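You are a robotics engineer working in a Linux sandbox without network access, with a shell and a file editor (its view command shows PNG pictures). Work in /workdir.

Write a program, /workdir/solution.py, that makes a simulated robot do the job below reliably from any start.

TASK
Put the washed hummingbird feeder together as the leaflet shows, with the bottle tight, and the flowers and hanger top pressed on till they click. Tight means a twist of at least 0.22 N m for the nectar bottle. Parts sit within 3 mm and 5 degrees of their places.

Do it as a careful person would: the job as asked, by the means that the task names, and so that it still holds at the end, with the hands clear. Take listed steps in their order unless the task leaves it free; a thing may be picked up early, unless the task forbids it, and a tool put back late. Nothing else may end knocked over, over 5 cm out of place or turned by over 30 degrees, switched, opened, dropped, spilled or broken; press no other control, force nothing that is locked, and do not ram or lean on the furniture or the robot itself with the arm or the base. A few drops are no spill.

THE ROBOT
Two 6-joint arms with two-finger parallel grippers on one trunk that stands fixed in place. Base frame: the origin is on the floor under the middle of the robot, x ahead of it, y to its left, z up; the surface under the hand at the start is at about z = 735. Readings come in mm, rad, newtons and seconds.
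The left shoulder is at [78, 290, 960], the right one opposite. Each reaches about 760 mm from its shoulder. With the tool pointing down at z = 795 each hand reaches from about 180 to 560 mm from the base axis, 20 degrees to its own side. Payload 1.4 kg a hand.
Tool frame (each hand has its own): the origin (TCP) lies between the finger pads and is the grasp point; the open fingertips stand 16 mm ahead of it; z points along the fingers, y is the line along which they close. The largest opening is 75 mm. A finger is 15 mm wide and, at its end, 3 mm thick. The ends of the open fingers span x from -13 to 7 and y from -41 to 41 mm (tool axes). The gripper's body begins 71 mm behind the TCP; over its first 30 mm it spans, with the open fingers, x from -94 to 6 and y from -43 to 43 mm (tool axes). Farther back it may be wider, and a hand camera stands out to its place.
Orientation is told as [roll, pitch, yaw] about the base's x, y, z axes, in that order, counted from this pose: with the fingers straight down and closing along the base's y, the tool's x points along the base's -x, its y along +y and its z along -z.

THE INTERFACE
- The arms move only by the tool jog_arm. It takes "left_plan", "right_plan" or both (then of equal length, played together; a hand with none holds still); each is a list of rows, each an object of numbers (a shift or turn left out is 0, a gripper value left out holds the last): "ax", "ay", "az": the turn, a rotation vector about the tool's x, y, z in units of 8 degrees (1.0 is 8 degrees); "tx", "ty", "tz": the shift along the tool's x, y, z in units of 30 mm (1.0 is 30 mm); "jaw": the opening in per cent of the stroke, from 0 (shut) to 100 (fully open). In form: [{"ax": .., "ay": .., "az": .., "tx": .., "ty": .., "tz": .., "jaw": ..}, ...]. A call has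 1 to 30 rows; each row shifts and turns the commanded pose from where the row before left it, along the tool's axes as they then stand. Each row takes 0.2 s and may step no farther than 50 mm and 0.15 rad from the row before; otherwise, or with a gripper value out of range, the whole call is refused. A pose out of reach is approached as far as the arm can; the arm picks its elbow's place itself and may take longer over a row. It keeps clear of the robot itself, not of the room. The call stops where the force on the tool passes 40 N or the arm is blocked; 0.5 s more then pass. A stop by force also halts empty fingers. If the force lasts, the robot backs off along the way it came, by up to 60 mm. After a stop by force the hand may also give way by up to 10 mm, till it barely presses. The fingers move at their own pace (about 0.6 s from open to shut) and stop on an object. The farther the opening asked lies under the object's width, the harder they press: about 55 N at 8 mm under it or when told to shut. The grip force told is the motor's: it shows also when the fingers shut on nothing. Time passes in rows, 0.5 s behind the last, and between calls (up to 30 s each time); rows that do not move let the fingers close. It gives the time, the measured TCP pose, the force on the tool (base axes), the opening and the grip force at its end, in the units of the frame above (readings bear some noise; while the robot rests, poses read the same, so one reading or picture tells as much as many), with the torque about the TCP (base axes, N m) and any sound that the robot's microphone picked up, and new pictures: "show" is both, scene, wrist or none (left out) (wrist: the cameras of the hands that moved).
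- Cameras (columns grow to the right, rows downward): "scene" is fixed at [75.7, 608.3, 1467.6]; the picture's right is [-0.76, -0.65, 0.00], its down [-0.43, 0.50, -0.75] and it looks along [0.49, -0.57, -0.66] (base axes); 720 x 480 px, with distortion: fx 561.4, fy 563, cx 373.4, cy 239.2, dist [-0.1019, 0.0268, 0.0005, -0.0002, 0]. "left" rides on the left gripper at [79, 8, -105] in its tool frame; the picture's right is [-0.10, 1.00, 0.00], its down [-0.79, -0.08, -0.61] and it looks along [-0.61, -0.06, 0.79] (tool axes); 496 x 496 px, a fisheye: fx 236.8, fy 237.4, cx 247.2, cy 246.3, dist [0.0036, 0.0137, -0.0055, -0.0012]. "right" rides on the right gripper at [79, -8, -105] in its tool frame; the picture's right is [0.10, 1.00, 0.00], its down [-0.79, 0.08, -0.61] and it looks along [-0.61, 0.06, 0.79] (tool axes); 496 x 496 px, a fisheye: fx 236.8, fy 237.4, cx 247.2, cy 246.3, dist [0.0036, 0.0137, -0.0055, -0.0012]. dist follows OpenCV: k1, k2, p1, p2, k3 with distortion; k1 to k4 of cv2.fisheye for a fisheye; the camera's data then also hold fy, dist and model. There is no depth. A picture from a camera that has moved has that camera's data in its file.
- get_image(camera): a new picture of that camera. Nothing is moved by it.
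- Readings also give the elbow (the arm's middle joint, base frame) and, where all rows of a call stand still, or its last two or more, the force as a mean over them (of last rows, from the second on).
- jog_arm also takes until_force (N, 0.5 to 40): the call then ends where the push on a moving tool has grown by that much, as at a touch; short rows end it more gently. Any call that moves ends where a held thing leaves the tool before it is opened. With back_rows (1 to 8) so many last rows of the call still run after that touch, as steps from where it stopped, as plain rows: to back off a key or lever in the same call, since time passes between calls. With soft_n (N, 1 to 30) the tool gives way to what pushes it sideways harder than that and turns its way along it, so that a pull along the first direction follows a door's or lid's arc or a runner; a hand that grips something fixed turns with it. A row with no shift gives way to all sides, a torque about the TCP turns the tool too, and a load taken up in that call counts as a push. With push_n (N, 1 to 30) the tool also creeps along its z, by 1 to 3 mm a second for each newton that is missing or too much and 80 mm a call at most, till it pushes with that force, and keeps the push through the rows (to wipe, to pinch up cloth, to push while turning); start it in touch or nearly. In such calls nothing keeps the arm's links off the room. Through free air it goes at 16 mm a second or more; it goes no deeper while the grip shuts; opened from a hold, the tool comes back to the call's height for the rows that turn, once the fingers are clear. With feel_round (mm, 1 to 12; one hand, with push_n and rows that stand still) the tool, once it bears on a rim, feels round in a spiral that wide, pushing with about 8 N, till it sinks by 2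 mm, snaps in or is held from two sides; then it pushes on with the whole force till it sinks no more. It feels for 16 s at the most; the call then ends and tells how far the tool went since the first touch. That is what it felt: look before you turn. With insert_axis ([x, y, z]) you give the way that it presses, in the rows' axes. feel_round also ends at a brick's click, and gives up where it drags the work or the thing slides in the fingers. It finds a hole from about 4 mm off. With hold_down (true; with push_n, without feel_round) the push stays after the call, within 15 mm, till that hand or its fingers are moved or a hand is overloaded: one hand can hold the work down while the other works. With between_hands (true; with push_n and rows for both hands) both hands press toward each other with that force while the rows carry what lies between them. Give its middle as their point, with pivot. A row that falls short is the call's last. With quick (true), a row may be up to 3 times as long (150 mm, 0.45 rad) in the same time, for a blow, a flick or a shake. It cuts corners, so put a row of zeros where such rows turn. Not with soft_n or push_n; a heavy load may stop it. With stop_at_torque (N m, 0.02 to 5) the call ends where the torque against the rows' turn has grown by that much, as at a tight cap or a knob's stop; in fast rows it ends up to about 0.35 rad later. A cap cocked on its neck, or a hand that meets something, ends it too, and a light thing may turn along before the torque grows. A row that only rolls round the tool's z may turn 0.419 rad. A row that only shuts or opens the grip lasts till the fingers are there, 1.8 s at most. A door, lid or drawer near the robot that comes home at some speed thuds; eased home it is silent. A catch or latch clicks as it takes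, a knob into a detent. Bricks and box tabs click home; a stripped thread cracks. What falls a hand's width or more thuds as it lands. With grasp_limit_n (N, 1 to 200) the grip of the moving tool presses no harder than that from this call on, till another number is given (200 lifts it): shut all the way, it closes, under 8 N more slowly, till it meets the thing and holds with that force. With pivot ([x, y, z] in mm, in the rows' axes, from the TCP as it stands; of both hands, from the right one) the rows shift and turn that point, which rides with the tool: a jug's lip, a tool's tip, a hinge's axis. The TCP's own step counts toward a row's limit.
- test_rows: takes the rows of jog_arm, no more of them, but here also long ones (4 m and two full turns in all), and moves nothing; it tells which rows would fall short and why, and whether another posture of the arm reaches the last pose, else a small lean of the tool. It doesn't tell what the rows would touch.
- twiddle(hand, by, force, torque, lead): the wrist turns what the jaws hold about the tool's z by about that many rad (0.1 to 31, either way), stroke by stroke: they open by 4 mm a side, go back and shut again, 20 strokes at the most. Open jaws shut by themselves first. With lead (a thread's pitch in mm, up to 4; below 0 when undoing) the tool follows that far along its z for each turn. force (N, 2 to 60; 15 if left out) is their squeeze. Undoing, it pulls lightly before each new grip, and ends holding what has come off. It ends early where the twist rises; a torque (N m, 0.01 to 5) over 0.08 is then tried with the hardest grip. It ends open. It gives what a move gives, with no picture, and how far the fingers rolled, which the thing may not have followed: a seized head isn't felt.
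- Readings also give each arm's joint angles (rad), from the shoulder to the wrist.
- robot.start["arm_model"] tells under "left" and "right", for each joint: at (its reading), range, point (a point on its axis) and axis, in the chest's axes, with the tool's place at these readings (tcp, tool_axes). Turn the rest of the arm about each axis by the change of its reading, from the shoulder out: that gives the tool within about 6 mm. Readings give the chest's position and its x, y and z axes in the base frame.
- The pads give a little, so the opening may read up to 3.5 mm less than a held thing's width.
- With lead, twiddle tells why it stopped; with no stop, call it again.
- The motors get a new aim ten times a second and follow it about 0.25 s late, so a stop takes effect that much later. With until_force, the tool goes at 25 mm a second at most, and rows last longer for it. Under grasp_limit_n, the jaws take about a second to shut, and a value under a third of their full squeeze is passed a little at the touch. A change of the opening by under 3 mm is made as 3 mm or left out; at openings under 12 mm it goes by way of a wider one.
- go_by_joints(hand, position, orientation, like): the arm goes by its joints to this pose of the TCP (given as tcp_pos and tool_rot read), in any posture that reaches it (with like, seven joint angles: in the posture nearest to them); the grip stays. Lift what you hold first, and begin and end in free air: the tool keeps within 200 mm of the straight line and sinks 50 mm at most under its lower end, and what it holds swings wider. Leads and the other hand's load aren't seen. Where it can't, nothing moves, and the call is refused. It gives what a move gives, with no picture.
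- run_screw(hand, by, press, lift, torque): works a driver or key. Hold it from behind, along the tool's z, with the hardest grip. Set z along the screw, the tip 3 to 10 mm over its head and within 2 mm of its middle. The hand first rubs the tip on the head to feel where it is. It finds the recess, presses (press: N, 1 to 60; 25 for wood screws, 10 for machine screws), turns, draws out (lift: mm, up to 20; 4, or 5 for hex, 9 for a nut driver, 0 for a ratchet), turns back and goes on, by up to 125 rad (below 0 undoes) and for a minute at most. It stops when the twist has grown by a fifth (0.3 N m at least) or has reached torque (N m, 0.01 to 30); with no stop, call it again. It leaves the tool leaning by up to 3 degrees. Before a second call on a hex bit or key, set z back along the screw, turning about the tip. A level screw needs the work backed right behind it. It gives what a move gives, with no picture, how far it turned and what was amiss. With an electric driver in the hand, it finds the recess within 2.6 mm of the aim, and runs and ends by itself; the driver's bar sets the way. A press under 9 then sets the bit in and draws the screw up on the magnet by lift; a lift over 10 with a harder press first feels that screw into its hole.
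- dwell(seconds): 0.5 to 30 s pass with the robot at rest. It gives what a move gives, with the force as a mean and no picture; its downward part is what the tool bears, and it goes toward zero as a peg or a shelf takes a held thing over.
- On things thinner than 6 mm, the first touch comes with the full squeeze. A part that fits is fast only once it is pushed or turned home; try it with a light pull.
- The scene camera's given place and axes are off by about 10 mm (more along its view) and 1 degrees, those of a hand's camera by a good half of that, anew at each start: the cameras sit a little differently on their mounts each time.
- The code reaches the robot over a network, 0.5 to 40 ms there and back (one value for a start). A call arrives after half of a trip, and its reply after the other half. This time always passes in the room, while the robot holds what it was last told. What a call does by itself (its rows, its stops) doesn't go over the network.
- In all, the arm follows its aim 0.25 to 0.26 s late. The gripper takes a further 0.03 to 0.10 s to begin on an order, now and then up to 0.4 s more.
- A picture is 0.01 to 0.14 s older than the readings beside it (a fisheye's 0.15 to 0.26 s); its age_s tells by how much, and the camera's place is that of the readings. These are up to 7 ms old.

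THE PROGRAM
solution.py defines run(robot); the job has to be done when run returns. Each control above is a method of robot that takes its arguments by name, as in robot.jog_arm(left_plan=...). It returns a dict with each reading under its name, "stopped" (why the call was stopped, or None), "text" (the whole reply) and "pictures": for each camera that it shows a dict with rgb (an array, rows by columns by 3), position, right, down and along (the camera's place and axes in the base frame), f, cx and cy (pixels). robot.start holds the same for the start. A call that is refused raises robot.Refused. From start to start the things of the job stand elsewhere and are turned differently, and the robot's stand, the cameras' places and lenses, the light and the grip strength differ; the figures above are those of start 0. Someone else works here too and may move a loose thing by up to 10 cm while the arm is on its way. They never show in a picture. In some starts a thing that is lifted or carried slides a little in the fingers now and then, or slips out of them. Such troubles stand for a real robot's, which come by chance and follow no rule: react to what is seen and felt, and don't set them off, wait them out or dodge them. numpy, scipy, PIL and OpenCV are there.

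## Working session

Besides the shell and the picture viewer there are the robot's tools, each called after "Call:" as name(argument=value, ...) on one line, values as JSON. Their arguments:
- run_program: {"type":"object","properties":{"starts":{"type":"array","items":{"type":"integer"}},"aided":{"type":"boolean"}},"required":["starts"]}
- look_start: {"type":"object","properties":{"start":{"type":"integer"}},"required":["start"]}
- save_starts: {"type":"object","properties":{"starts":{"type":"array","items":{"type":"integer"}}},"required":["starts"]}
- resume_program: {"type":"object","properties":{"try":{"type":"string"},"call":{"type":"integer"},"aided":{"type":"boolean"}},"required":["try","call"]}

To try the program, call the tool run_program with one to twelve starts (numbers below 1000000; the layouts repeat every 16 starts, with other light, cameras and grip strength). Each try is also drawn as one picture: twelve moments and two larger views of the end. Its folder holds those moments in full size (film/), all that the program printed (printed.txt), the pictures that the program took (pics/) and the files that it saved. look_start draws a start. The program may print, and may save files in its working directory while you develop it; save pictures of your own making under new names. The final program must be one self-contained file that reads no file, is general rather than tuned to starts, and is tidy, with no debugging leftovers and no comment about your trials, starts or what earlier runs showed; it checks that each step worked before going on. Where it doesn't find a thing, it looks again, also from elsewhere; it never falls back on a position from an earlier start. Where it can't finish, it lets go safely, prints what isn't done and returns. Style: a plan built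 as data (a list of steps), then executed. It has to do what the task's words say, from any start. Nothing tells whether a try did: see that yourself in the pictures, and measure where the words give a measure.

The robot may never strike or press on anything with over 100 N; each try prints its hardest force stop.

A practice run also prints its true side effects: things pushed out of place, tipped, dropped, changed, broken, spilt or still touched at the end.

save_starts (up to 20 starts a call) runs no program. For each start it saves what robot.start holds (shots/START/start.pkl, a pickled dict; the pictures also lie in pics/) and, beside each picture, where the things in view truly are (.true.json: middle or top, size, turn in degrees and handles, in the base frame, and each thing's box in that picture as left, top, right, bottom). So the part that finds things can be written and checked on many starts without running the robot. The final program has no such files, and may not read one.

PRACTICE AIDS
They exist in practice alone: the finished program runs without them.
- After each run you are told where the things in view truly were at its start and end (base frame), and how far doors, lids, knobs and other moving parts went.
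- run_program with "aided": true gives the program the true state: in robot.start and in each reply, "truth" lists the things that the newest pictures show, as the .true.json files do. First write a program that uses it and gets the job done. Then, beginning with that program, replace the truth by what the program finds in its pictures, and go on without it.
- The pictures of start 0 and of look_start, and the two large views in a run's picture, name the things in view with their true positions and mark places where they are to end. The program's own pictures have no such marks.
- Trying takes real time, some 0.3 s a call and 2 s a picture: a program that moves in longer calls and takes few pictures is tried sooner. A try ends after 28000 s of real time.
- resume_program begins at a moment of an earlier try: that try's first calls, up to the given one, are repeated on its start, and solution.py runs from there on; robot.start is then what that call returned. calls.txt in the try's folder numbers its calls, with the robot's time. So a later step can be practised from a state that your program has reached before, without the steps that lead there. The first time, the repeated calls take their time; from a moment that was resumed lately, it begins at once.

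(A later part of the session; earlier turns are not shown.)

```bash
cd /workdir; for s in 67 68 69 73 78 80 81 82; do echo == $s; grep MISHAP runs/055_start$s/log.txt | cut -c1-150; done; cat dev/src/k_job.py
```

```text
== 67
== 68
[116] MISHAP the fingers do not get to the perch
[122] MISHAP the perch lies otherwise than it seemed to
[323] MISHAP the perch lies otherwise than it seemed to
[707] MISHAP the fingers do not get to the bottle
[757] MISHAP the flower is gone from its place
[950] MISHAP the flower does not go on
== 69
[296] MISHAP the perch lies otherwise than it seemed to
[696] MISHAP the hanger is gone from its place
== 73
[517] MISHAP the flower is hidden
[520] MISHAP the flower is hidden
[523] MISHAP the flower is hidden
[591] MISHAP the flower lies otherwise than it seemed to
== 78
[68] MISHAP the flower lies otherwise than it seemed to
[103] MISHAP the dish lies otherwise than it seemed to
== 80
[80] MISHAP the right arm stopped (stopped in row 6 (right hand): the held thing left the tool; the commanded pose is now the measured one)
[86] MISHAP the dish lies otherwise than it seemed to
== 81
[625] MISHAP the flower is gone from its place
== 82
[154] MISHAP the right hand's sightings of the dish do not agree
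[1171] MISHAP the fingers do not get to the hanger
from j_hands import *  # dev
# ---------------------------------------------------------------------------
# The job
# ---------------------------------------------------------------------------

FAR = 670.0  # parts farther out than this are dragged nearer first


def burdens(world, part):
    """The loose parts that lie over a part."""
    raised = apply(shift(np.outer((8, 16, 24, 32), Z)) @ part.pose, part_skin(part.kind)).reshape(-1, 3)
    return [other for other in world.loose() if other is not part and other.shape.distance(apply(inv(other.pose), raised)).min() < 1.5]


def move(world, part, goals=(), seats=(), hover=LIFT, first=True):
    """Takes a part one leg on its way, or else what lies over it; tells whether there was a way."""
    if first and any(move(world, other, first=False) for other in burdens(world, part)):
        return True
    if part not in world.feeder and (part.failures > 2 or world.stretch(part.middle) > FAR):
        return False
    leg = plan_leg(world, world.arms, part, goals, hover, world.shake)
    if leg:
        log("leg", part.kind, part.middle, part.tilt, leg.arm.name, leg.cost, leg.goal, leg.put[:3, 3], angle(leg.pick[:3, 2], -Z), angle(leg.put[:3, 2], -Z))  # dev
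        pose = leg.put @ inv(leg.pick) @ part.pose
        part.failures += 1
        take(world, leg, part)
        part.failures = 0
        pose = aligned(part.kind, pose, leg.put @ leg.arm.in_hand)
        if seats and leg.goal is not None:
            fit_on(world, leg.arm, seats[leg.goal], pose)
        else:
            set_down(world, leg.arm, pose)
    return bool(leg)


def fetch(world, part, first=True):
    """Drags a part that cannot be pinched where it lies, or first shifts what is in the way of that."""
    part.failures, way = 0, drag_way(world, part)
    arm, pose, blocking = plan_drag(world, part, way)
    if not blocking:
        drag(world, arm, part, pose, way)
    elif not any(move(world, other) for other in blocking):
        if not first:
            raise Mishap(f"the {part.kind} is hemmed in")
        fetch(world, blocking[0], False)


def in_the_way(world, place):
    """The loose parts that the feeder needs the room of, if it stands at the place."""
    return [part for part in world.loose() if norm((apply(part.pose, part.shape.corners) - place)[:, :2], axis=1).min() < SITE_RADIUS]


def choose_site(world):
    """A place between the arms, at the mat's near edge, with few parts in the way."""
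    sites = [world.mat @ shift(72 - MAT_HALF[0], y, 0) for y in np.arange(-200, 201, 5)]
    middle = np.mean([arm.root + arm.flaws[12:] for arm in world.arms], axis=0)
    return min(sites, key=lambda T: len(in_the_way(world, T[:3, 3])) + ((T[1, 3] - middle[1]) / 45) ** 2)


def handy_pegs(world, dish):
    """The free pegs that point toward the robot, if the dish had this pose."""
    return [k for k in world.free_seats("perch") if (dish @ turn(Z * k * np.pi / 3))[0, 0] < -0.4]


def dish_is_ready(world):
    there = norm(gap(world.dish.pose, world.site)[:3]) < 30
    return not world.free_seats("perch") or (there and handy_pegs(world, world.dish.pose))


def stands_well(world):
    """Whether the feeder stands on the mat and within easy reach for what is still to be done."""
    there = norm(gap(world.dish.pose, world.site)[:3]) < 75 and world.off_mat(world.dish.middle) < -45
    return there or not world.free_seats("hanger")


def set_dish(world):
    """Stands the dish at the site, with free pegs toward the robot. It is carried by its post, or by the bottle once that is on."""
    for part in in_the_way(world, world.site[:3, 3]):
        if move(world, part):
            return
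    handle, goals = world.base("hanger"), [world.site @ turn(Z * rad(30 + 60 * k)) for k in range(6)]
    most = max(len(handy_pegs(world, goal)) for goal in goals)
    if not move(world, handle, [goal @ inv(world.dish.pose) @ handle.pose for goal in goals if len(handy_pegs(world, goal)) == most]):
        raise Mishap("the feeder cannot be lifted where it stands")


def install(world, kind):
    """Brings one part of the kind onto the feeder, or nearer to that."""
    if not world.loose(kind):
        seek(world, [kind])
    for part in in_the_way(world, world.dish.pose[:3, 3]):
        if part.kind != kind and move(world, part):
            return
    numbers = handy_pegs(world, world.dish.pose) if kind == "perch" else world.free_seats(kind)
    seats = [(kind, number) for number in numbers]
    parts = sorted(world.loose(kind), key=lambda part: norm(part.middle - world.dish.middle))
    if not parts:
        raise Mishap(f"no {kind} is to be seen")
    if not any(move(world, part, [world.seat(*seat) for seat in seats], seats, JOINTS[kind].ledge + 24) for part in parts):
        fetch(world, parts[0])


def recover(world):
    """Has both hands empty and clear of the parts."""
    for arm in world.arms:
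        if arm.held and arm.width > 5:
            if world.room((arm.pose @ arm.in_hand)[None], part_skin(arm.held.kind), world.carried(arm.held))[0] < 15:
                lift(arm, 40)
            set_down(world, arm, resting_place(world, arm))
        elif arm.held:  # it has slipped out
            world.put(arm.held, shift(gap(arm.held.pose, arm.pose @ arm.in_hand)[:3] * (1, 1, 0)) @ arm.held.pose)
            world.forget(arm.held)
            let_go(arm)
        elif world.room(arm.pose[None], hand_skin(round(arm.width)))[0] < 8:
            let_go(arm)


def get_to_know(world):
    """Calibrates the arms on the dish where it first stands, and takes stock of the table."""
    world.floor = UNSEEN
    for arm in world.arms:
        arm.rounds = []
        go(world, arm, home(arm))
    find_dish(world.arms[0].robot, world)
    for arm in world.arms:
        calibrate(world, arm)
    stood = world.dish.pose
    find_feeder(world)
    if norm(gap(stood, world.dish.pose)[:3]) > 10:
        raise Mishap("the dish was moved meanwhile")
    world.dish.pose = stood
    survey(world)
    world.site = choose_site(world)
    world.surveyed = True


def fine_tune(world):
    """Calibrates an arm again, in the low postures in which it is to work."""
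    calibrate(world, min((arm for arm in world.arms if len(arm.rounds) < 2), key=is_home))


Step = namedtuple("Step", "name done act tries needed", defaults=[True])


def fitting(name, kind, tries):
    return Step(name, lambda world: not world.free_seats(kind), lambda world: install(world, kind), tries)


PLAN = [
    Step("find the parts", lambda world: world.surveyed, get_to_know, 5),
    Step("know where the feeder stands", lambda world: world.located, find_feeder, 12),
    Step("set the dish ready", dish_is_ready, set_dish, 20),
    Step("tune the arms to the work", lambda world: all(len(arm.rounds) > 1 for arm in world.arms), fine_tune, 8, needed=False),
    fitting("put the six perches on their pegs", "perch", 40),
    Step("keep the feeder on the mat", stands_well, set_dish, 8, needed=False),
    fitting("put the cover on the dish", "cover", 12),
    fitting("click the six flowers onto the cover", "flower", 50),
    fitting("set the bottle on the post", "bottle", 15),
    Step("screw the bottle tight", lambda world: world.tight, tighten, 30),
    fitting("click the hanger top onto the bottle", "hanger", 15),
]


def execute(world):
    """Always works on the first step that is not done, until none is left or a needed one has used up its tries."""
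    left = {step.name: step.tries for step in PLAN}
    while step := next((step for step in PLAN if (step.needed or left[step.name]) and not step.done(world)), None):
        if not left[step.name]:
            break
        left[step.name] -= 1
        checkpoint(world, step.name)  # dev
        try:
            recover(world)
            step.act(world)
            world.shake = 0.0
        except Mishap as mishap:
            print(f"{step.name}: {mishap}")
            log("MISHAP", mishap)  # dev
            world.shake += 0.4


def withdraw(world):
    """Lets go of everything and takes both hands home."""
    for arm in world.arms * 3:
        with suppress(Mishap):
            recover(world)
        with suppress(Mishap):
            if arm.held:
                let_go(arm)
            if not is_home(arm):
                lift(arm, 20)
                go(world, arm, home(arm))


def run(robot):
    world = World([Arm(robot, name) for name in ("left", "right")])
    for arm in world.arms:
        find_mount(arm, robot.start["pictures"][arm.name])
    execute(world)
    withdraw(world)
    for step in PLAN:
        if step.needed and not step.done(world):
            print("Not done:", step.name)
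```

```bash
cd /workdir; cat dev/src/j_hands.py
```

```text
from i_look import *  # dev
# ---------------------------------------------------------------------------
# Taking, setting down and fitting
# ---------------------------------------------------------------------------

SIDESTEP = np.array([0.012, 0, 0, 0, 0.025, 0.04])  # more than the friction holds back the joints that a hop does not move


def opening(width):
    return min(width + SLACK, WIDEST)


def usable(world, arm, pose, width, ignore):
    """Whether the arm reaches the pose and the hand has room there."""
    return arm.leeway(arm.joints(pose)) > 0 and world.room(pose[None], hand_skin(round(width)), ignore)[0] > -0.5


def take(world, leg, part):
    """Picks the part up as planned, led by what the hand's camera shows on the way."""
    arm, planned = leg.arm, part.pose
    grip = inv(planned) @ leg.pick

    def pick():
        return aligned(part.kind, part.pose, planned) @ grip

    arm.jaws(opening(leg.width))
    go(world, arm, backed(leg.pick))
    see(world, arm, part)
    log("  found", gap(leg.pick, pick()))  # dev
    if norm(gap(leg.pick, pick()) * [1, 1, 1, 50, 50, 50]) > 15 or not usable(world, arm, pick(), opening(leg.width), [part]):
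        raise Mishap(f"the {part.kind} lies otherwise than it seemed to")
    log("  raw", gap(part.pose, part.seen)[:3])  # dev
    if part not in world.feeder:
        part.pose = shift(np.clip(gap(part.seen, part.pose)[:3] / 2, -1.5, 1.5)) @ part.seen
    arm.glide(backed(pick(), 14), 7)
    arm.settle(backed(pick(), 14), 1.5, 3)
    arm.glide(pick(), 4)
    for _ in range(3):
        arm.settle(pick(), 1.0, 4)
        with suppress(*[Mishap] * (part.failures > 1)):  # at another try, the look from above has to do
            see_closely(world, arm, part, arm.look())
        log("  at", gap(arm.pose, pick()))  # dev
        if norm(gap(arm.pose, pick())[:3]) < 2:
            break
    if abs(gap(pick(), arm.pose)[:3]).max() > 5:
        raise Mishap(f"the fingers do not get to the {part.kind}")
    arm.ease()
    arm.in_hand = inv(arm.pose) @ part.pose
    if not arm.pinch(leg.width):
        raise Mishap(f"the fingers missed the {part.kind}")
    arm.held, arm.clicked = part, False
    lift(arm, 25)
    if part not in world.feeder:
        view = arm.look()
        see_held(world, arm, view)
        sketch(view, [(part.shape, part.pose)], "held")  # dev


def lift(arm, height):
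    """Raises the hand straight up, as far as it reaches."""
    path = arm.joints(line(arm.pose, shift(Z * height) @ arm.pose, 6))
    arm.follow(path[np.cumprod(arm.leeway(path) > -0.03) > 0])


def let_go(arm):
    """Opens the fingers and backs off."""
    arm.ease()
    arm.held = None
    arm.jaws(opening(arm.width))
    path = arm.joints(line(arm.pose, backed(arm.pose, max(35, 0.7 * arm.width)), 7))
    arm.follow(path[np.cumprod(arm.leeway(path) > -0.03) > 0])


def set_down(world, arm, pose):
    """Sets the held part down at the pose."""
    part, carried = arm.held, world.carried(arm.held)
    go(world, arm, shift(Z * 20) @ pose @ inv(arm.in_hand))
    view = arm.look()
    world.put(part, arm.pose @ arm.in_hand)
    with suppress(Mishap):
        see_closely(world, arm, part, view)
    arm.in_hand = inv(arm.pose) @ part.pose
    take_stock(world, view, held=part)
    pose = aligned(part.kind, pose, part.pose)
    poses = [T for T in shift(np.outer((0, 3, 6, 10), Z)) @ pose if usable(world, arm, T @ inv(arm.in_hand), arm.width, carried)]
    if not poses or world.room(pose[None], part_skin(part.kind), carried)[0] < -1.5:
        raise Mishap(f"there is no room to set the {part.kind} down")
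    pose = poses[0]
    arm.settle(shift(Z * 12) @ pose @ inv(arm.in_hand), 1.5, 3)
    arm.glide(shift(Z * -3) @ pose @ inv(arm.in_hand), 3)
    world.put(part, pose)
    let_go(arm)
    see(world, arm, part)


def press(arm, point, force):
    """Presses the point of the tool down, up to the force or a click, and eases off again."""
    rest, step = arm.aim, np.clip(force / 3, 2, 3)
    with suppress(Mishap):
        for _ in range(14):
            arm.command([arm.aim + arm.lead(-step * Z, point) * k / 2 for k in (1, 2)])
            log("    press", arm.force, arm.pose[:3, 3])  # dev
            if arm.clicked or arm.force[2] > force:
                break
        arm.command(sweep(arm.aim, rest))


def touch_down(arm, goal):
    """Lowers the tool over the goal until it meets something, at most down to the goal."""
    for _ in range(10):
        miss = gap(arm.pose, goal)
        arm.glide(nudge(arm.pose, np.maximum(miss, np.r_[[-np.inf] * 2, -2.5, [-np.inf] * 3]) * 0.8))
        log("    touch", gap(goal, arm.pose), arm.force)  # dev
        if arm.force[2] > 3.2 or gap(goal, arm.pose)[2] < 1:
            break


def drag(world, arm, part, pose, way):
    """Draws a part along the way, with a corner of the shut fingertips."""
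    pose, planned = shift(-hook(part, way)) @ pose, hook(part, way)
    arm.jaws(0)
    go(world, arm, shift(planned + 25 * Z) @ pose)
    see(world, arm, part)
    log("  found", hook(part, way) - planned, gap(part.pose, part.seen)[:3])  # dev
    if norm(hook(part, way) - planned) > 15:
        raise Mishap(f"the {part.kind} lies otherwise than it seemed to")
    part.pose = part.seen
    arm.glide(shift(hook(part, way) + 10 * Z) @ pose, 5)
    arm.settle(shift(hook(part, way) + 7 * Z) @ pose, 1.5, 3)
    see_closely(world, arm, part, arm.look())
    touch_down(arm, shift(hook(part, way) + world.shake * world.rng.normal(size=3) * (1, 1, 0) - 9 * Z) @ pose)
    start = arm.pose
    log("  bearing", gap(shift(hook(part, way)) @ pose, start))  # dev
    sketch(arm.look(), [(part.shape, part.pose)], "bearing")  # dev
    for piece in np.array_split(way, len(way) // 3 + 1):
        arm.follow(arm.joints(shift(piece + Z * gap(start, arm.pose)[2]) @ start))
        log("  dragged", gap(start, arm.pose), arm.force)  # dev
        if slipped := gap(start, arm.pose)[2] < -6:
            break
    sketch(arm.look(), [(part.shape, shift(gap(start, arm.pose)[:3]) @ part.pose)], "dragged")  # dev
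    arm.command(sweep(arm.aim, arm.q, 10))
    world.put(part, shift(gap(start, arm.pose)[:3] * (1, 1, 0) * (not slipped)) @ part.pose)
    lift(arm, 30)
    see(world, arm, part)
    if norm(hook(part, way) - planned) < 8:
        raise Mishap(f"the {part.kind} did not come along")


def stand_off(world, arm, seat, *borne):
    """Looks at the held part and its seat together; gives the seat, turned as the part is.

    Where a Mishap is to be borne, what cannot be seen is taken to be where it was."""
    part, view = arm.held, arm.look()
    part.pose = arm.pose @ arm.in_hand
    with suppress(*borne):
        see_feeder(world, view, world.base(part.kind))
    with suppress(*borne):
        see_held(world, arm, view)
    sketch(view, [(part.shape, part.pose), (world.base(part.kind).shape, world.base(part.kind).pose, (0, 255, 255))], "fit")  # dev
    return aligned(part.kind, world.seat(*seat), part.pose)


def hop(arm, move, height):
    """Shifts the command by a move while lifted. Each joint comes in from the same side, and so rests as it did before."""
    start = arm.tool(arm.aim)
    goal = move @ start
    if norm(gap(start, goal)[:2]) > 45:
        raise Mishap("the held part is far from its seat")
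    top = max(start[2, 3], goal[2, 3]) + height
    over = [shift(Z * (top - T[2, 3])) @ T for T in (start, goal)]
    up, down = arm.joints(line(start, over[0], 8)), arm.joints(line(over[1], goal, 3))
    above = arm.joints(over[1])
    arm.command(np.vstack([up, sweep(up[-1], above + SIDESTEP), above + SIDESTEP, above, above, down]))


def is_caught(world, arm, seat):
    """Whether the bottle's nut has taken the thread: a light pull then does not lift it off the post."""
    rest, start = arm.aim, arm.tool(arm.aim)
    arm.command(arm.joints(line(start, shift(Z * 26) @ start, 5)))
    goal = stand_off(world, arm, seat, Mishap)
    log("  pulled", gap(goal, arm.held.pose), arm.force)  # dev
    caught = gap(goal, arm.held.pose)[2] < JOINTS["bottle"].ledge + 3
    arm.command(sweep(arm.aim, rest, 4))
    return caught


def lower(world, arm, seat, goal):
    """Slides the held part down its peg."""
    part = arm.held
    for _ in range(4):
        miss = gap(part.pose, goal)
        miss[:3] = *miss[:2].clip(-1.5, 1.5), miss[2] - 3
        miss[3:] *= rad(0.7 if part.kind == "cover" else 2) < norm(miss[3:]) < rad(6)
        arm.glide(nudge(part.pose, miss) @ inv(arm.in_hand), 3)
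        goal = stand_off(world, arm, seat, Mishap)
        log("  lower", gap(goal, part.pose), arm.force)  # dev
        if gap(goal, part.pose)[2] < 2.5 or arm.force[2] > 4:
            break
    press(arm, part.middle, 2.5)


def goes_home(world, arm, seat, goal):
    """After a try at the peg: takes the held part home if it has gone on, and tells whether it has."""
    part, joint = arm.held, JOINTS[seat[0]]
    off = gap(goal, part.pose)
    if joint.clicks and arm.clicked:
        return True
    if norm(off[:2]) > 4:
        return False
    if part.kind == "bottle":
        return is_caught(world, arm, seat)
    if off[2] > joint.ledge - 3:
        return False
    if joint.clicks:
        press(arm, part.middle, 24)
        if not arm.clicked:
            raise Mishap(f"the {part.kind} does not click")
    else:
        lower(world, arm, seat, goal)
    return True


def next_spot(missed):
    """Where, from its seeming place, the peg most likely is, after tries at these spots have missed it."""
    spots = np.mgrid[-14:15, -14:15].reshape(2, -1).T * 0.25
    odds = (1 + (spots ** 2).sum(1) / 4) ** -3
    for spot in missed:
        odds *= 1 - 0.85 * np.exp(-((spots - spot) ** 2).sum(1) / 0.8)
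    return spots[(np.exp(-((spots[:, None] - spots) ** 2).sum(2)) @ odds).argmax()]


def line_up(world, arm, seat, hover):
    """Brings the held part to rest so high over its seat."""
    part = arm.held
    for round_ in range(5):
        goal = stand_off(world, arm, seat)
        log("  enter", round_, 0, gap(goal, part.pose), arm.force)  # dev
        if round_ == 0 and not usable(world, arm, goal @ inv(arm.in_hand), arm.width, [part]):
            raise Mishap(f"the {part.kind} cannot be fitted with this grip")
        miss = gap(part.pose, shift(Z * hover) @ goal)
        miss[3:] *= norm(miss[3:]) > rad(0.7 if part.kind == "cover" else 2.5) or round_ == 0
        if round_ == 4 or (round_ > 0 and norm(miss * [1, 1, 0.4, 25, 25, 25]) < 1.2):
            return miss
        hop(arm, nudge(part.pose, miss) @ inv(part.pose), 12)


def fit_on(world, arm, seat, pose):
    """Puts the held part on its seat, trying spot after spot till it sinks over the peg; pose is where it was planned to sit."""
    part, ledge = arm.held, JOINTS[seat[0]].ledge
    hover, depth = ledge + 4 + 6 * (part.kind == "cover"), ledge - 10
    go(world, arm, shift(Z * (ledge + 18)) @ pose @ inv(arm.in_hand))
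    miss = line_up(world, arm, seat, hover) + np.r_[0, 0, depth - hover, 0, 0, 0]
    missed, aim, stood = [], np.zeros(2), world.dish.pose
    for _ in range(14):
        hop(arm, nudge(part.pose, miss) @ inv(part.pose), 12 + (hover - depth) * bool(missed))
        goal = stand_off(world, arm, seat, Mishap)
        log("  enter", 10 + len(missed), 1, gap(goal, part.pose), arm.force)  # dev
        landed = arm.aim
        if goes_home(world, arm, seat, goal):
            break
        if arm.aim is not landed:
            goal = stand_off(world, arm, seat, Mishap)
        if norm(gap(stood, world.dish.pose)[:2]) > 12:
            raise Mishap(f"the {part.kind} pushes the feeder along")
        # It rests on the peg, and so its distance from the camera is known.
        along, excess = unit(gap(arm.pose @ arm.mount, part.pose)[:3]), gap(goal, part.pose)[2] - ledge
        if along[2] < -0.35 and abs(excess) < 7 and (abs(excess) > 1.2 or not missed):
            part.pose = shift(-excess * along / along[2]) @ part.pose
            arm.in_hand = inv(arm.pose) @ part.pose
        miss = gap(part.pose, goal)
        missed.append(-miss[:2])
        chance = (missed[-1] - aim) * 0.35 * (norm(missed[-1] - aim) < 1.8 and len(missed) > 1)  # of the miss, this much will not repeat
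        aim = next_spot(missed)
        miss[:3] = *(miss[:2] + aim + chance), 0
        miss[3:] *= norm(miss[3:]) > rad(0.7 if part.kind == "cover" else 2.5)
    else:
        raise Mishap(f"the {part.kind} does not go on")
    part.pose = shift(Z * THREAD * (part.kind == "bottle")) @ aligned(part.kind, world.seat(*seat), part.pose)
    world.mounted[seat] = part
    let_go(arm)
    check_seat(world, arm, seat)


def check_seat(world, arm, seat):
    part, view = world.mounted[seat], arm.look()
    see_feeder(world, view, world.base(part.kind))
    follow_part(world, view, part, arm.pose)
    sketch(view, [(p.shape, p.pose) for p in world.feeder], "check")  # dev
    miss = gap(aligned(part.kind, world.seat(*seat), part.pose), part.pose)
    log("  seated", seat, miss)  # dev
    if part.kind in ("perch", "cover") and (norm(miss[:3]) > 2.2 or norm(miss[3:]) > rad(4)):
        del world.mounted[seat]
        raise Mishap(f"the {part.kind} does not sit right")


# ---------------------------------------------------------------------------
# Screwing the bottle down
# ---------------------------------------------------------------------------

STROKE = 105  # degrees
TIGHT = 0.29  # N m as read: the twist asked for, the wrist's friction and a margin


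def plan_stroke(world):
    """The arm and its grip, from the bottle's foot, for the easiest stroke."""
    foot = shift(world.mounted["bottle", 0].pose[:3, 3])
    options, poses, found = grips("bottle"), foot @ frame(about(2, rad(np.arange(0, -360, -15)))), []
    lean = np.degrees(np.arccos(-options.poses[:, 2, 2]))
    for arm in world.arms:
        cost = effort(world, arm, "bottle", poses, [world.mounted["bottle", 0]])
        cost = np.mean([np.roll(cost, -k, 0) for k in range(STROKE // 15 + 1)], axis=0) + options.costs + 0.04 * lean
        n, g = np.unravel_index(cost.argmin(), cost.shape)
        found.append((cost[n, g], arm, inv(foot) @ poses[n] @ options.poses[g]))
    cost, arm, grip = min(found, key=lambda option: option[0])
    log("stroke", arm.name, cost, grip[:3, 3], angle(grip[:3, 2], -Z))  # dev
    if cost == np.inf:
        raise Mishap("the bottle cannot be turned where it stands")
    return arm, grip


def twist(arm, foot, grip, step, force):
    """Grips the bottle, bears down on it and turns it through a stroke; tells whether it came up tight on the way."""
    arm.settle(foot @ grip, 1.2, 4)
    arm.jaws(0)
    if not 48 < arm.width < 60:
        raise Mishap("the fingers missed the bottle")
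    idle, felt = arm.aim - arm.q, [0, 0]
    for _ in range(int(np.ceil(force / 4))):
        arm.command([arm.aim + arm.lead(-Z * force / np.ceil(force / 4), foot[:3, 3])])
    calm, pressed = arm.twist(foot[:3, 3]), arm.pose
    for turned in np.arange(step, STROKE + 1, step):
        goal = foot @ turn(-Z * rad(turned)) @ inv(foot) @ pressed
        goal[2, 3] = arm.pose[2, 3] - PITCH * step / 360
        arm.glide(goal)
        felt.append(arm.twist(foot[:3, 3]) - calm / 2)
        log("    twist", turned, gap(goal, arm.pose), arm.force, arm.moment * 1000, felt[-1])  # dev
        tight = min(felt[-3:]) > TIGHT or felt[-1] > 2 * TIGHT
        if tight:
            break
    for _ in range(2):
        arm.command(sweep(arm.aim, arm.q + idle))
    arm.jaws(WIDEST)
    return tight


def tighten(world):
    """Runs the bottle down stroke by stroke. Once the dish turns along, it bears down so that the mat holds the dish."""
    bottle = world.mounted["bottle", 0]
    arm, grip = plan_stroke(world)
    arm.jaws(WIDEST)
    go(world, arm, backed(shift(bottle.pose[:3, 3]) @ grip, 45))
    see_feeder(world, arm.look(), world.dish)
    arm.glide(shift(bottle.pose[:3, 3]) @ grip, 6)
    down, stood = False, world.dish.pose
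    for _ in range(16):
        foot, before = shift(bottle.pose[:3, 3]), world.dish.pose
        tight = twist(arm, foot, grip, *((5, 26) if down else (STROKE / 5, 3)))
        turned = heading(arm.pose @ inv(grip))
        arm.follow(arm.joints(foot @ frame(about(2, np.linspace(turned, 0, 2 + int(abs(turned) / 0.12)))) @ grip))
        view = arm.look()
        see_feeder(world, view, world.dish, spun=True)
        screen(view, world, bottle)
        fit = best_fit([view], bottle.shape, bottle.pose, spread((0.3, 0.3, 1.5), 0.3), 3)
        rise = gap(world.seat("bottle", 0), fit.pose)[2]
        bottle.pose = shift(Z * rise) @ world.seat("bottle", 0)
        sketch(view, [(p.shape, p.pose) for p in world.feeder], "screw")  # dev
        log("  stroked", tight, rise, fit.score, gap(before, world.dish.pose))  # dev
        world.tight = tight and down and rise < 2.5
        down = down or tight or abs(heading(inv(before) @ world.dish.pose)) > rad(6) or rise < 0.5
        if world.tight or norm(gap(stood, world.dish.pose)[:2]) > 25:
            break
    let_go(arm)
```

```bash
cd /workdir; cat dev/src/i_look.py dev/src/e_world.py
```

```text
from h_start import *  # dev
# ---------------------------------------------------------------------------
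# Looking: over the table, at one part, at what a hand holds, at the feeder
# ---------------------------------------------------------------------------

# Hand places for a look over the table: x, y to the arm's side, z, azimuth to that side, lean.
LOOKOUTS = [(330, 400, 935, 10, 15), (520, 400, 935, 10, 35), (510, 110, 935, -20, 35), (330, 110, 935, -25, 15)]
FAR_LOOKOUTS = [(630, 250, 860, 0, 40), (610, 420, 860, 10, 40)]


def lookouts(arm, places, middle, rng=None):
    for place in places:
        x, y, z, azimuth, lean = place + (rng.uniform(-1, 1, 5) * (40, 90, 0, 30, 8) if rng else np.zeros(5))
        pose = frame(upright(rad(azimuth * arm.side), rad(lean)), (x, middle + y * arm.side, z))
        while not at_ease(arm, pose, 0.08) and pose[0, 3] > 250:
            pose = shift(10 * unit((arm.root - pose[:3, 3]) * [1, 1, 0])) @ pose
        yield pose


def survey(world):
    """Finds the mat and the parts, with both hands' cameras from above."""
    views, dish = [], world.dish.pose
    grey = apply(dish, np.mgrid[-120:121:8, -120:121:8, :1].reshape(3, -1).T)
    for arm in world.arms[::-1]:
        own = []
        for pose in lookouts(arm, LOOKOUTS, dish[1, 3]):
            with suppress(Mishap):
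                go(world, arm, pose)
            own.append(arm.look())
        colours = [view.sample(view.rgb, view.project(grey[view.sees(grey)])[None])[0] for view in own if view.sees(grey).any()]
        arm.white = np.median(np.vstack(colours), axis=0)
        for view in own:
            view.balance(arm.white)
        views += own
    world.mat, world.floor = find_mat(views, dish), TABLE_TOP
    for view in views:
        take_stock(world, view, recheck=world.loose())
    world.missed = apply(world.mat, (MAT_HALF[0], 0, 0))
    seek(world, LOOKS)
    log("mat", world.mat[:3, 3], np.degrees(heading(world.mat)), missing(world))  # dev


def missing(world):
    return [kind for kind, looks in LOOKS.items() if sum(part.kind == kind for part in world.parts) < looks.count]


def seek(world, kinds):
    """Looks from new places, beginning near where a part was last missed, until no part of these kinds is missing."""
    places = [(arm, pose) for arm in world.arms for pose in lookouts(arm, LOOKOUTS + FAR_LOOKOUTS, world.mat[1, 3], world.rng)]
    near = world.missed
    while places and set(kinds) & set(missing(world)):
        arm, pose = places.pop(int(np.argmin([norm((pose[:3, 3] - near)[:2]) for _, pose in places])))
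        if world.room(pose[None], hand_skin(75))[0] > 20:
            arm.jaws(WIDEST)
            go(world, arm, pose)
            take_stock(world, arm.look())


def look_at(world, arm, part):
    """Sees a loose part afresh, and what lies round it; tells whether it is still there.

    If its colour does not show it in its old place, its edges may."""
    was, part.merit, view = part.pose, -np.inf, arm.look()
    take_stock(world, view, recheck=[part])
    if part.merit == -np.inf or norm(part.middle - apply(was, part.shape.middle)) > 0.9 * part.shape.radius:
        screen(view, world, part)
        fit = best_fit([view], part.shape, was, spread(6, 4) + spread(0, (0, 0, 20 * (part.kind in ROUND)), was), 12)
        log("  by edges", part.kind, fit.score, fit.count, gap(was, fit.pose), part.merit)  # dev
        if fit.score > max(0.42, part.merit) and fit.count > 60:
            part.pose, part.merit = fit.pose, -np.inf
            note(world, Part(part.kind, fit.pose, fit.score - 0.3), view.pose[:3, 3])
        elif part.merit == -np.inf:
            if view.sees(apply(was, grains(part.kind)[0])).mean() < 0.5:
                raise Mishap(f"the {part.kind} is hidden")
            world.forget(part)
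    return part in world.parts


def see(world, arm, part):
    """Sees the feeder or a loose part afresh."""
    if part in world.feeder:
        see_feeder(world, arm.look(), world.dish)
    elif not look_at(world, arm, part):
        raise Mishap(f"the {part.kind} is gone from its place")


def sight_line(view, part):
    """Axes whose z runs from the camera to the part."""
    return swing(Z, unit(part.middle - view.pose[:3, 3]))


def follow_part(world, view, part, axes):
    """Brings a part's pose up to date. One view hardly tells its distance, so that is kept unless it has plainly slid."""
    screen(view, world, part)
    spin = spread(0, (0, 0, 12 * (part.kind in ROUND)), part.pose)
    near = best_fit([view], part.shape, part.pose, spread((1.5, 1.5, 0.15), 2, sight_line(view, part)) + spin, 3)
    far = best_fit([view], part.shape, part.pose, spread((4, 1, 4), (2, 10, 2), axes) + 4 * spin, 5)
    needed = near.score + 0.1 + 0.005 * angle(far.pose[:3, 2], part.pose[:3, 2])
    fit = far if far.score > needed and far.count > max(0.6 * near.count, 40) else near
    log("    follow", part.kind, near.score, far.score, near.count, gap(part.pose, fit.pose))  # dev
    if fit.score < 0.25:
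        raise Mishap(f"the {part.kind} is not where it should be")
    part.pose = fit.pose


def see_closely(world, arm, part, view):
    """Refines the pose of the feeder or a loose part that is at the fingers."""
    if part in world.feeder:
        see_feeder(world, view, world.dish)
    else:
        follow_part(world, view, part, arm.pose)
    sketch(view, [(part.shape, part.pose)], "close")  # dev


def see_held(world, arm, view):
    arm.held.pose = arm.pose @ arm.in_hand
    follow_part(world, view, arm.held, arm.pose)
    arm.in_hand = inv(arm.pose) @ arm.held.pose


def see_feeder(world, view, base, spun=False):
    """Brings the feeder's pose up to date, and that of one of its parts with the most care."""
    screen(view, world, *world.feeder)
    whole = Shape.joined([(part.shape, inv(base.pose) @ part.pose) for part in world.feeder])
    fit = best_fit([view], whole, base.pose, spread(3, (0.7, 0.7, 15 if spun else 2)), 8 if spun else 4)
    if fit.score < 0.4:
        starts = [shift(x, y, 0) @ base.pose @ turn(Z * rad(yaw))
                  for x, y in itertools.product((-90, -45, 0, 45, 90), repeat=2) for yaw in (0, 25, -25)]
        moved = [fit_shape([view], whole, T, spread((18, 18, 3), (1, 1, 10))) for T in starts]
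        fit = max([fit] + [f for f in moved if f.score > 0.42 and f.count > max(0.6 * fit.count, 200)], key=lambda f: f.score)
    log("    feeder", fit.score, fit.count, gap(base.pose, fit.pose))  # dev
    world.located = fit.score > 0.3
    if not world.located:
        raise Mishap("the feeder is not where it should be")
    world.put(base, fit.pose)
    if len(world.feeder) > 1:
        screen(view, world, base)
        fine = fit_shape([view], base.shape, base.pose, spread(0.5, (0.2, 0.2, 0.5)), search=False)
        log("    fine", fine.score, fine.count, gap(base.pose, fine.pose))  # dev
        if fine.score > 0.4:
            world.put(base, fine.pose)


def find_feeder(world):
    """Looks for the feeder from above."""
    arm = world.arms[int(2.5 * world.shake) % 2]
    top = max(apply(part.pose, part.shape.corners)[:, 2].max() for part in world.feeder)
    for pose in vantages(world, arm, max(top, UNSEEN) + 40, 1):
        arm.jaws(WIDEST)
        go(world, arm, pose)
        see_feeder(world, arm.look(), world.dish)
from d_arm import *  # dev
from b_parts import *  # dev
# ---------------------------------------------------------------------------
# What is on the table, and the room that it leaves for the hands
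# ---------------------------------------------------------------------------

TABLE_TOP, MAT_TOP = 735.0, 747.0
UNSEEN = 895.0  # nothing on the table is higher than this
MAT_HALF = np.array([165.0, 355.0])
LEAFLET = Shape([(np.vstack([box((168, 300), (-208, 208), (-12,)), box((275, 300), (-208, 208), (310,))]), WHITE)], step=100)
# Points on the sight lines from the hand's camera to its fingertips.
GAZE = np.array([(1 - t) * p + t * np.array([79, 0, -105]) for t in (0.33, 0.45, 0.6, 0.8) for p in ring(9, 12, 4)])


def skin(corners, spacing):
    """Points along the edges and face diagonals of a convex body."""
    pairs = {tuple(sorted(pair)) for face in ConvexHull(corners).simplices for pair in itertools.combinations(face, 2)}
    points = np.vstack([corners, *(Shape.dots(corners[a], corners[b], spacing) for a, b in pairs)])
    return points[np.unique(np.floor(points / (0.6 * spacing)), axis=0, return_index=True)[1]]


@lru_cache(None)
def hand_skin(width):
    fingers = make_hand(width).solids[:-1]
    body = box((-94, 9), (-48, 48), (-100, -62))
    rail = box((-94, -62), (-48, 48), (-51,))
    camera = box((64, 94), (-22, 22), (-127, -96))
    boom = box((0, 70), (-12, 12), (-135, -115))
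    wrist = lathe([(36, -110), (36, -250)], 6, at=(-44, 0))
    points = [s.corners for s in fingers] + [skin(s.corners, 5 + 1.5 * k) for k, s in enumerate(fingers)]
    points += [body, rail, camera, skin(np.vstack([body, rail]), 24), skin(camera, 16), skin(boom, 30), skin(wrist, 45)]
    return np.unique(np.vstack(points).round(2), axis=0)


@lru_cache(None)
def part_skin(kind):
    return np.vstack([skin(s.corners, 5) for s in SHAPES[kind].solids])


class Part:
    """A part, where it was last seen, and how well."""

    def __init__(self, kind, pose, merit=0.0):
        self.kind, self.pose, self.merit = kind, pose, merit
        self.seen = pose  # as the camera has it, which may be a little over or under the ground
        self.failures = 0  # how often it was not picked up from where it lies

    @property
    def shape(self):
        return SHAPES[self.kind]

    @property
    def middle(self):
        return apply(self.pose, self.shape.middle)

    @property
    def tilt(self):
        return angle(self.pose[:3, 2], Z)


class World:
    """The arms, the table, the mat (a frame at the middle of its top), the leaflet behind it, and the parts."""

    def __init__(self, arms):
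        self.arms = arms
        self.floor = UNSEEN  # the hands stay above this
        self.mat = self.site = shift(570, 0, MAT_TOP)  # the site is where the feeder is put together
        self.dish = Part("dish", self.site)
        self.parts = [self.dish]
        self.mounted = {}  # (kind, number) of a seat: the part on it
        self.surveyed = self.tight = False
        self.located = True  # whether the feeder was there at the last look
        self.missed = self.site[:3, 3]  # where a part was last missed
        self.shake = 0.0  # grows with each mishap, so that the next try goes another way
        self.rng = np.random.default_rng(0)

    @property
    def feeder(self):
        return [self.dish, *self.mounted.values()]

    def loose(self, kind=None):
        return [part for part in self.parts if part not in self.feeder and kind in (None, part.kind)]

    def base(self, kind):
        """The part that carries those of this kind."""
        return self.mounted.get((JOINTS[kind].base, 0), self.dish)

    def seat(self, kind, number):
        return self.base(kind).pose @ turn(Z * number * np.pi / 3) @ shift(JOINTS[kind].at)

    def free_seats(self, kind):
        return [number for number in range(JOINTS[kind].count) if (kind, number) not in self.mounted]

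    def put(self, part, pose):
        """Notes a new pose; the feeder's parts move together."""
        move = pose @ inv(part.pose)
        for each in self.carried(part):
            each.pose = trued(move @ each.pose)

    def carried(self, part):
        """What moves with a part."""
        return self.feeder if part in self.feeder else [part]

    def forget(self, part):
        """Notes that a part has to be sought anew."""
        if part in self.feeder:
            self.located = False
        elif part in self.parts:
            self.parts.remove(part)
            self.missed = part.middle

    def off_mat(self, p):
        """How far points lie beside the mat; negative over it."""
        return (abs(apply(inv(self.mat), p)[..., :2]) - MAT_HALF).max(-1)

    def ground(self, p):
        return np.where(self.off_mat(p) < 0, MAT_TOP, TABLE_TOP)

    def stretch(self, p):
        """How far out from the nearer shoulder points lie."""
        return np.min([norm((p - arm.root - arm.flaws[12:])[..., :2], axis=-1) for arm in self.arms], axis=0)

    def room(self, poses, points, ignore=(), most=25.0):
        """The least distance from the points, carried to each pose, to anything."""
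        p = apply(poses, points)
        room = np.minimum(p[..., 2] - self.floor, np.maximum(self.off_mat(p) - 1, p[..., 2] - MAT_TOP)).clip(max=most)
        lowest, highest = p.min((0, 1)) - most, p.max((0, 1)) + most
        for shape, pose in [(LEAFLET, self.mat)] + [(part.shape, part.pose) for part in self.parts if part not in ignore]:
            corners = apply(pose, shape.corners)
            low, high = corners.min(0), corners.max(0)
            if (low < highest).all() and (high > lowest).all():
                near = np.nonzero((p[..., 2] < high[2] + most) & (p[..., 0] > low[0] - most))
                inside = ((p[near] > low - most) & (p[near] < high + most)).all(1)
                near = tuple(index[inside] for index in near)
                room[near] = np.minimum(room[near], shape.distance(apply(inv(pose), p[near])))
        return room.min(-1)
```

```bash
cd /workdir; cat runs/055_start67/printed.txt; ls runs/055_start67 | head -30; grep -a "MISHAP\|STEP\|leg\|step" runs/055_start67/log.txt | cut -c1-170 | head -60; cat dev/devlog.py
```

```text
7 mishaps; ['set the dish ready']
calls.txt
film
film.png
log.txt
p0009.pkl
p0011.pkl
p0013.pkl
p0015.pkl
p0018.pkl
p0020.pkl
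p0023.pkl
p0025.pkl
p0029.pkl
p0031.pkl
p0033.pkl
p0035.pkl
p0037.pkl
p0039.pkl
p0041.pkl
p0043.pkl
p0047.pkl
p0050.pkl
p0052.pkl
p0054.pkl
p0056.pkl
p0059.pkl
p0061.pkl
p0063.pkl
p0065.pkl
p0068.pkl
[0] ==== STEP find the parts t 0 cpu 2 wall 0
[65] ==== STEP set the dish ready t 175.80 cpu 105 wall 423
[65] leg perch [424.2  76.  754.9] 2.10 left 0.58 None [321.9 236.8 757.8] 2.10 0.00
[89] ==== STEP set the dish ready t 242.50 cpu 114 wall 475
[89] leg perch [507.9  72.5 755. ] 2.35 left 0.62 None [326.5 136.3 757. ] 19.13 20.00
[118] ==== STEP set the dish ready t 284.10 cpu 119 wall 508
[118] leg bottle [ 562.9 -188.8  775.6] 88.51 right 1.18 None [323.5 -96.4 769. ] 15.07 0.00
[147] ==== STEP set the dish ready t 330.40 cpu 128 wall 547
[147] leg bottle [ 302.2 -108.2  763.8] 91.32 right 1.00 None [323.9 -96.2 769.3] 6.32 5.00
[174] ==== STEP set the dish ready t 370.80 cpu 148 wall 611
[174] leg bottle [ 297.9 -103.7  763.4] 90.80 right 1.00 None [323.9 -96.2 769.3] 5.80 5.00
[200] ==== STEP set the dish ready t 417.30 cpu 167 wall 667
[200] leg bottle [ 300.  -109.9  764.4] 91.80 right 1.00 None [323.9 -96.2 769.3] 6.80 5.00
[228] ==== STEP set the dish ready t 464.70 cpu 187 wall 720
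[228] leg bottle [ 300.5 -110.3  764. ] 91.48 right 1.00 None [323.9 -96.2 769.3] 6.48 5.00
[251] ==== STEP set the dish ready t 508.30 cpu 204 wall 762
[251] leg bottle [ 300.9 -109.3  764.4] 91.73 right 1.00 None [323.9 -96.2 769.3] 6.73 5.00
[272] ==== STEP set the dish ready t 551.90 cpu 222 wall 805
[272] leg bottle [ 299.  -110.5  764.3] 91.47 right 1.00 None [323.9 -96.2 769.3] 6.47 5.00
[294] ==== STEP set the dish ready t 595.00 cpu 245 wall 855
[294] leg bottle [ 299.7 -110.1  764.6] 92.45 right 1.00 None [323.9 -96.2 769.3] 7.45 5.00
[318] ==== STEP set the dish ready t 645.00 cpu 270 wall 911
[318] leg bottle [ 301.2 -109.6  764.6] 92.33 right 1.00 None [323.9 -96.2 769.3] 7.33 5.00
[341] ==== STEP set the dish ready t 692.90 cpu 289 wall 956
[341] leg bottle [ 301.6 -108.5  764.4] 91.73 right 1.00 None [323.9 -96.2 769.3] 6.73 5.00
[367] ==== STEP set the dish ready t 736.10 cpu 305 wall 995
[367] leg bottle [ 300.3 -109.3  764.6] 91.98 right 1.00 None [323.9 -96.2 769.3] 6.98 5.00
[390] ==== STEP set the dish ready t 779.10 cpu 324 wall 1049
[390] leg bottle [ 302.4 -108.5  764.2] 91.77 right 1.00 None [323.9 -96.2 769.3] 6.77 5.00
[417] ==== STEP set the dish ready t 829.00 cpu 345 wall 1123
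[417] leg bottle [ 301.  -108.8  764.8] 92.09 right 1.00 None [323.9 -96.2 769.3] 7.09 5.00
[443] ==== STEP set the dish ready t 871.80 cpu 365 wall 1193
[443] leg bottle [ 300.4 -109.2  764.2] 91.50 right 1.00 None [323.9 -96.2 769.3] 6.50 5.00
[474] ==== STEP set the dish ready t 922.10 cpu 384 wall 1255
[474] leg bottle [ 301.4 -108.8  764.1] 91.18 right 1.00 None [323.9 -96.2 769.3] 6.18 5.00
[500] ==== STEP set the dish ready t 972.70 cpu 407 wall 1318
[500] leg bottle [ 299.8 -110.4  764.2] 91.91 right 1.00 None [323.9 -96.2 769.3] 6.91 5.00
[529] ==== STEP set the dish ready t 1023.90 cpu 426 wall 1375
[529] leg bottle [ 297.2 -107.3  764.8] 92.35 right 1.00 None [323.9 -96.2 769.3] 7.35 5.00
[557] ==== STEP set the dish ready t 1069.60 cpu 443 wall 1418
[557] leg bottle [ 294.7 -100.8  764. ] 91.29 right 1.00 None [323.9 -96.2 769.3] 6.29 5.00
"""Logging for development only."""
import numpy as np, pickle, os, time
np.set_printoptions(linewidth=250,suppress=True,precision=1)
S=dict(calls=0,pics=0,t=0,verbose=False,truth={},file=None,sk=0,quiet=False)
def fmt(a):
    if isinstance(a,(float,np.floating)): return f'{a:.2f}'
    if isinstance(a,np.ndarray):
        if a.dtype==bool: return ''.join('01'[int(x)] for x in a.ravel())
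        if a.shape==(6,) : return str(np.r_[a[:3],np.degrees(a[3:])].round(1)) if abs(a[3:]).max()<3.2 and S.get('gap',True) else str(a.round(2))
        return str(a.round(1))
    return str(a)
def log(*a):
    line=f"[{S['calls']}] "+' '.join(map(fmt,a))
    if S['file'] is None:
        if not S['quiet']: print(line)
    else: S['file'].write(line+'\n'); S['file'].flush()
def extra(r): return {k:v for k,v in r.items() if not k.startswith(('left_','right_','chest','left joints','right joints')) and k not in('text','t','stopped','pictures','truth','arm_model','stops so far')}
def trace(arm,rows,options,r):
    h=arm.name
    if S['verbose'] or r['stopped'] or extra(r):
        log(f"    t={r['t']} {h} n={len(rows)} {options} p={arm.pose[:3,3].round(1)} F={r[h+'_ft_force']} M={r[h+'_moment']} w={r[h+'_width']} stop={r['stopped']} {extra(r)}")
def keep(name,thing):
    if S['file'] is not None: pickle.dump(thing,open(name+'.pkl','wb'))
def sketch(view,items,label=''):
    if S['file'] is None: return
    import dbg, cv2
    im=dbg.draw(view,items,size=(500,500),label=f"{S['calls']} "+label,pad=40); cv2.imwrite(f"v{S['calls']:04d}_{S['sk']%10}.jpg",im); S['sk']+=1
class Spy:
    """Counts calls and notes the truth."""
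    def __init__(self,robot,first=0):
        self.__dict__.update(robot=robot,start=robot.start,Refused=robot.Refused); S['file']=open('log.txt','w'); S['calls']=first
    def __getattr__(self,name):
        f=getattr(self.robot,name)
        def call(**k):
            r=f(**k); S['calls']+=1; S['t']=r.get('t')
            if r.get('pictures') and 'truth' in r: S['truth']=r['truth']
            return r
        return call
def keep_view(arm,picture,view):
    if S['file'] is not None: pickle.dump(dict(picture=picture,pose=view.pose,white=arm.white,hand=arm.pose,width=arm.width,arm=arm.name,truth=S['truth']),open(f"p{S['calls']:04d}.pkl",'wb'))
def checkpoint(world,name):
    """Saves the world so that a run can be resumed at this call."""
    log('==== STEP',name,'t',S['t'],'cpu',round(time.process_time()),'wall',round(time.time()-S.setdefault('t0',time.time())))
    if S['file'] is None: return
    robots=[a.robot for a in world.arms]
    for a in world.arms: a.robot=None
    pickle.dump(world,open(f"w{S['calls']:04d}.pkl",'wb'))
    for a,r in zip(world.arms,robots): a.robot=r
    if S.get("stop") and S["stop"](world,name): raise Stop
def restore(robot,run,call):
    world=pickle.load(open(f'/workdir/runs/{run}/w{call:04d}.pkl','rb')); spy=Spy(robot,call)
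    for a in world.arms: a.robot=spy; a.clicked=False; a.read(robot.start)
    return world
class Stop(Exception): pass
def upgrade(world):
    """old checkpoints"""
    world.surveyed=True
    for a in world.arms: a.adrift=True
    return world
```

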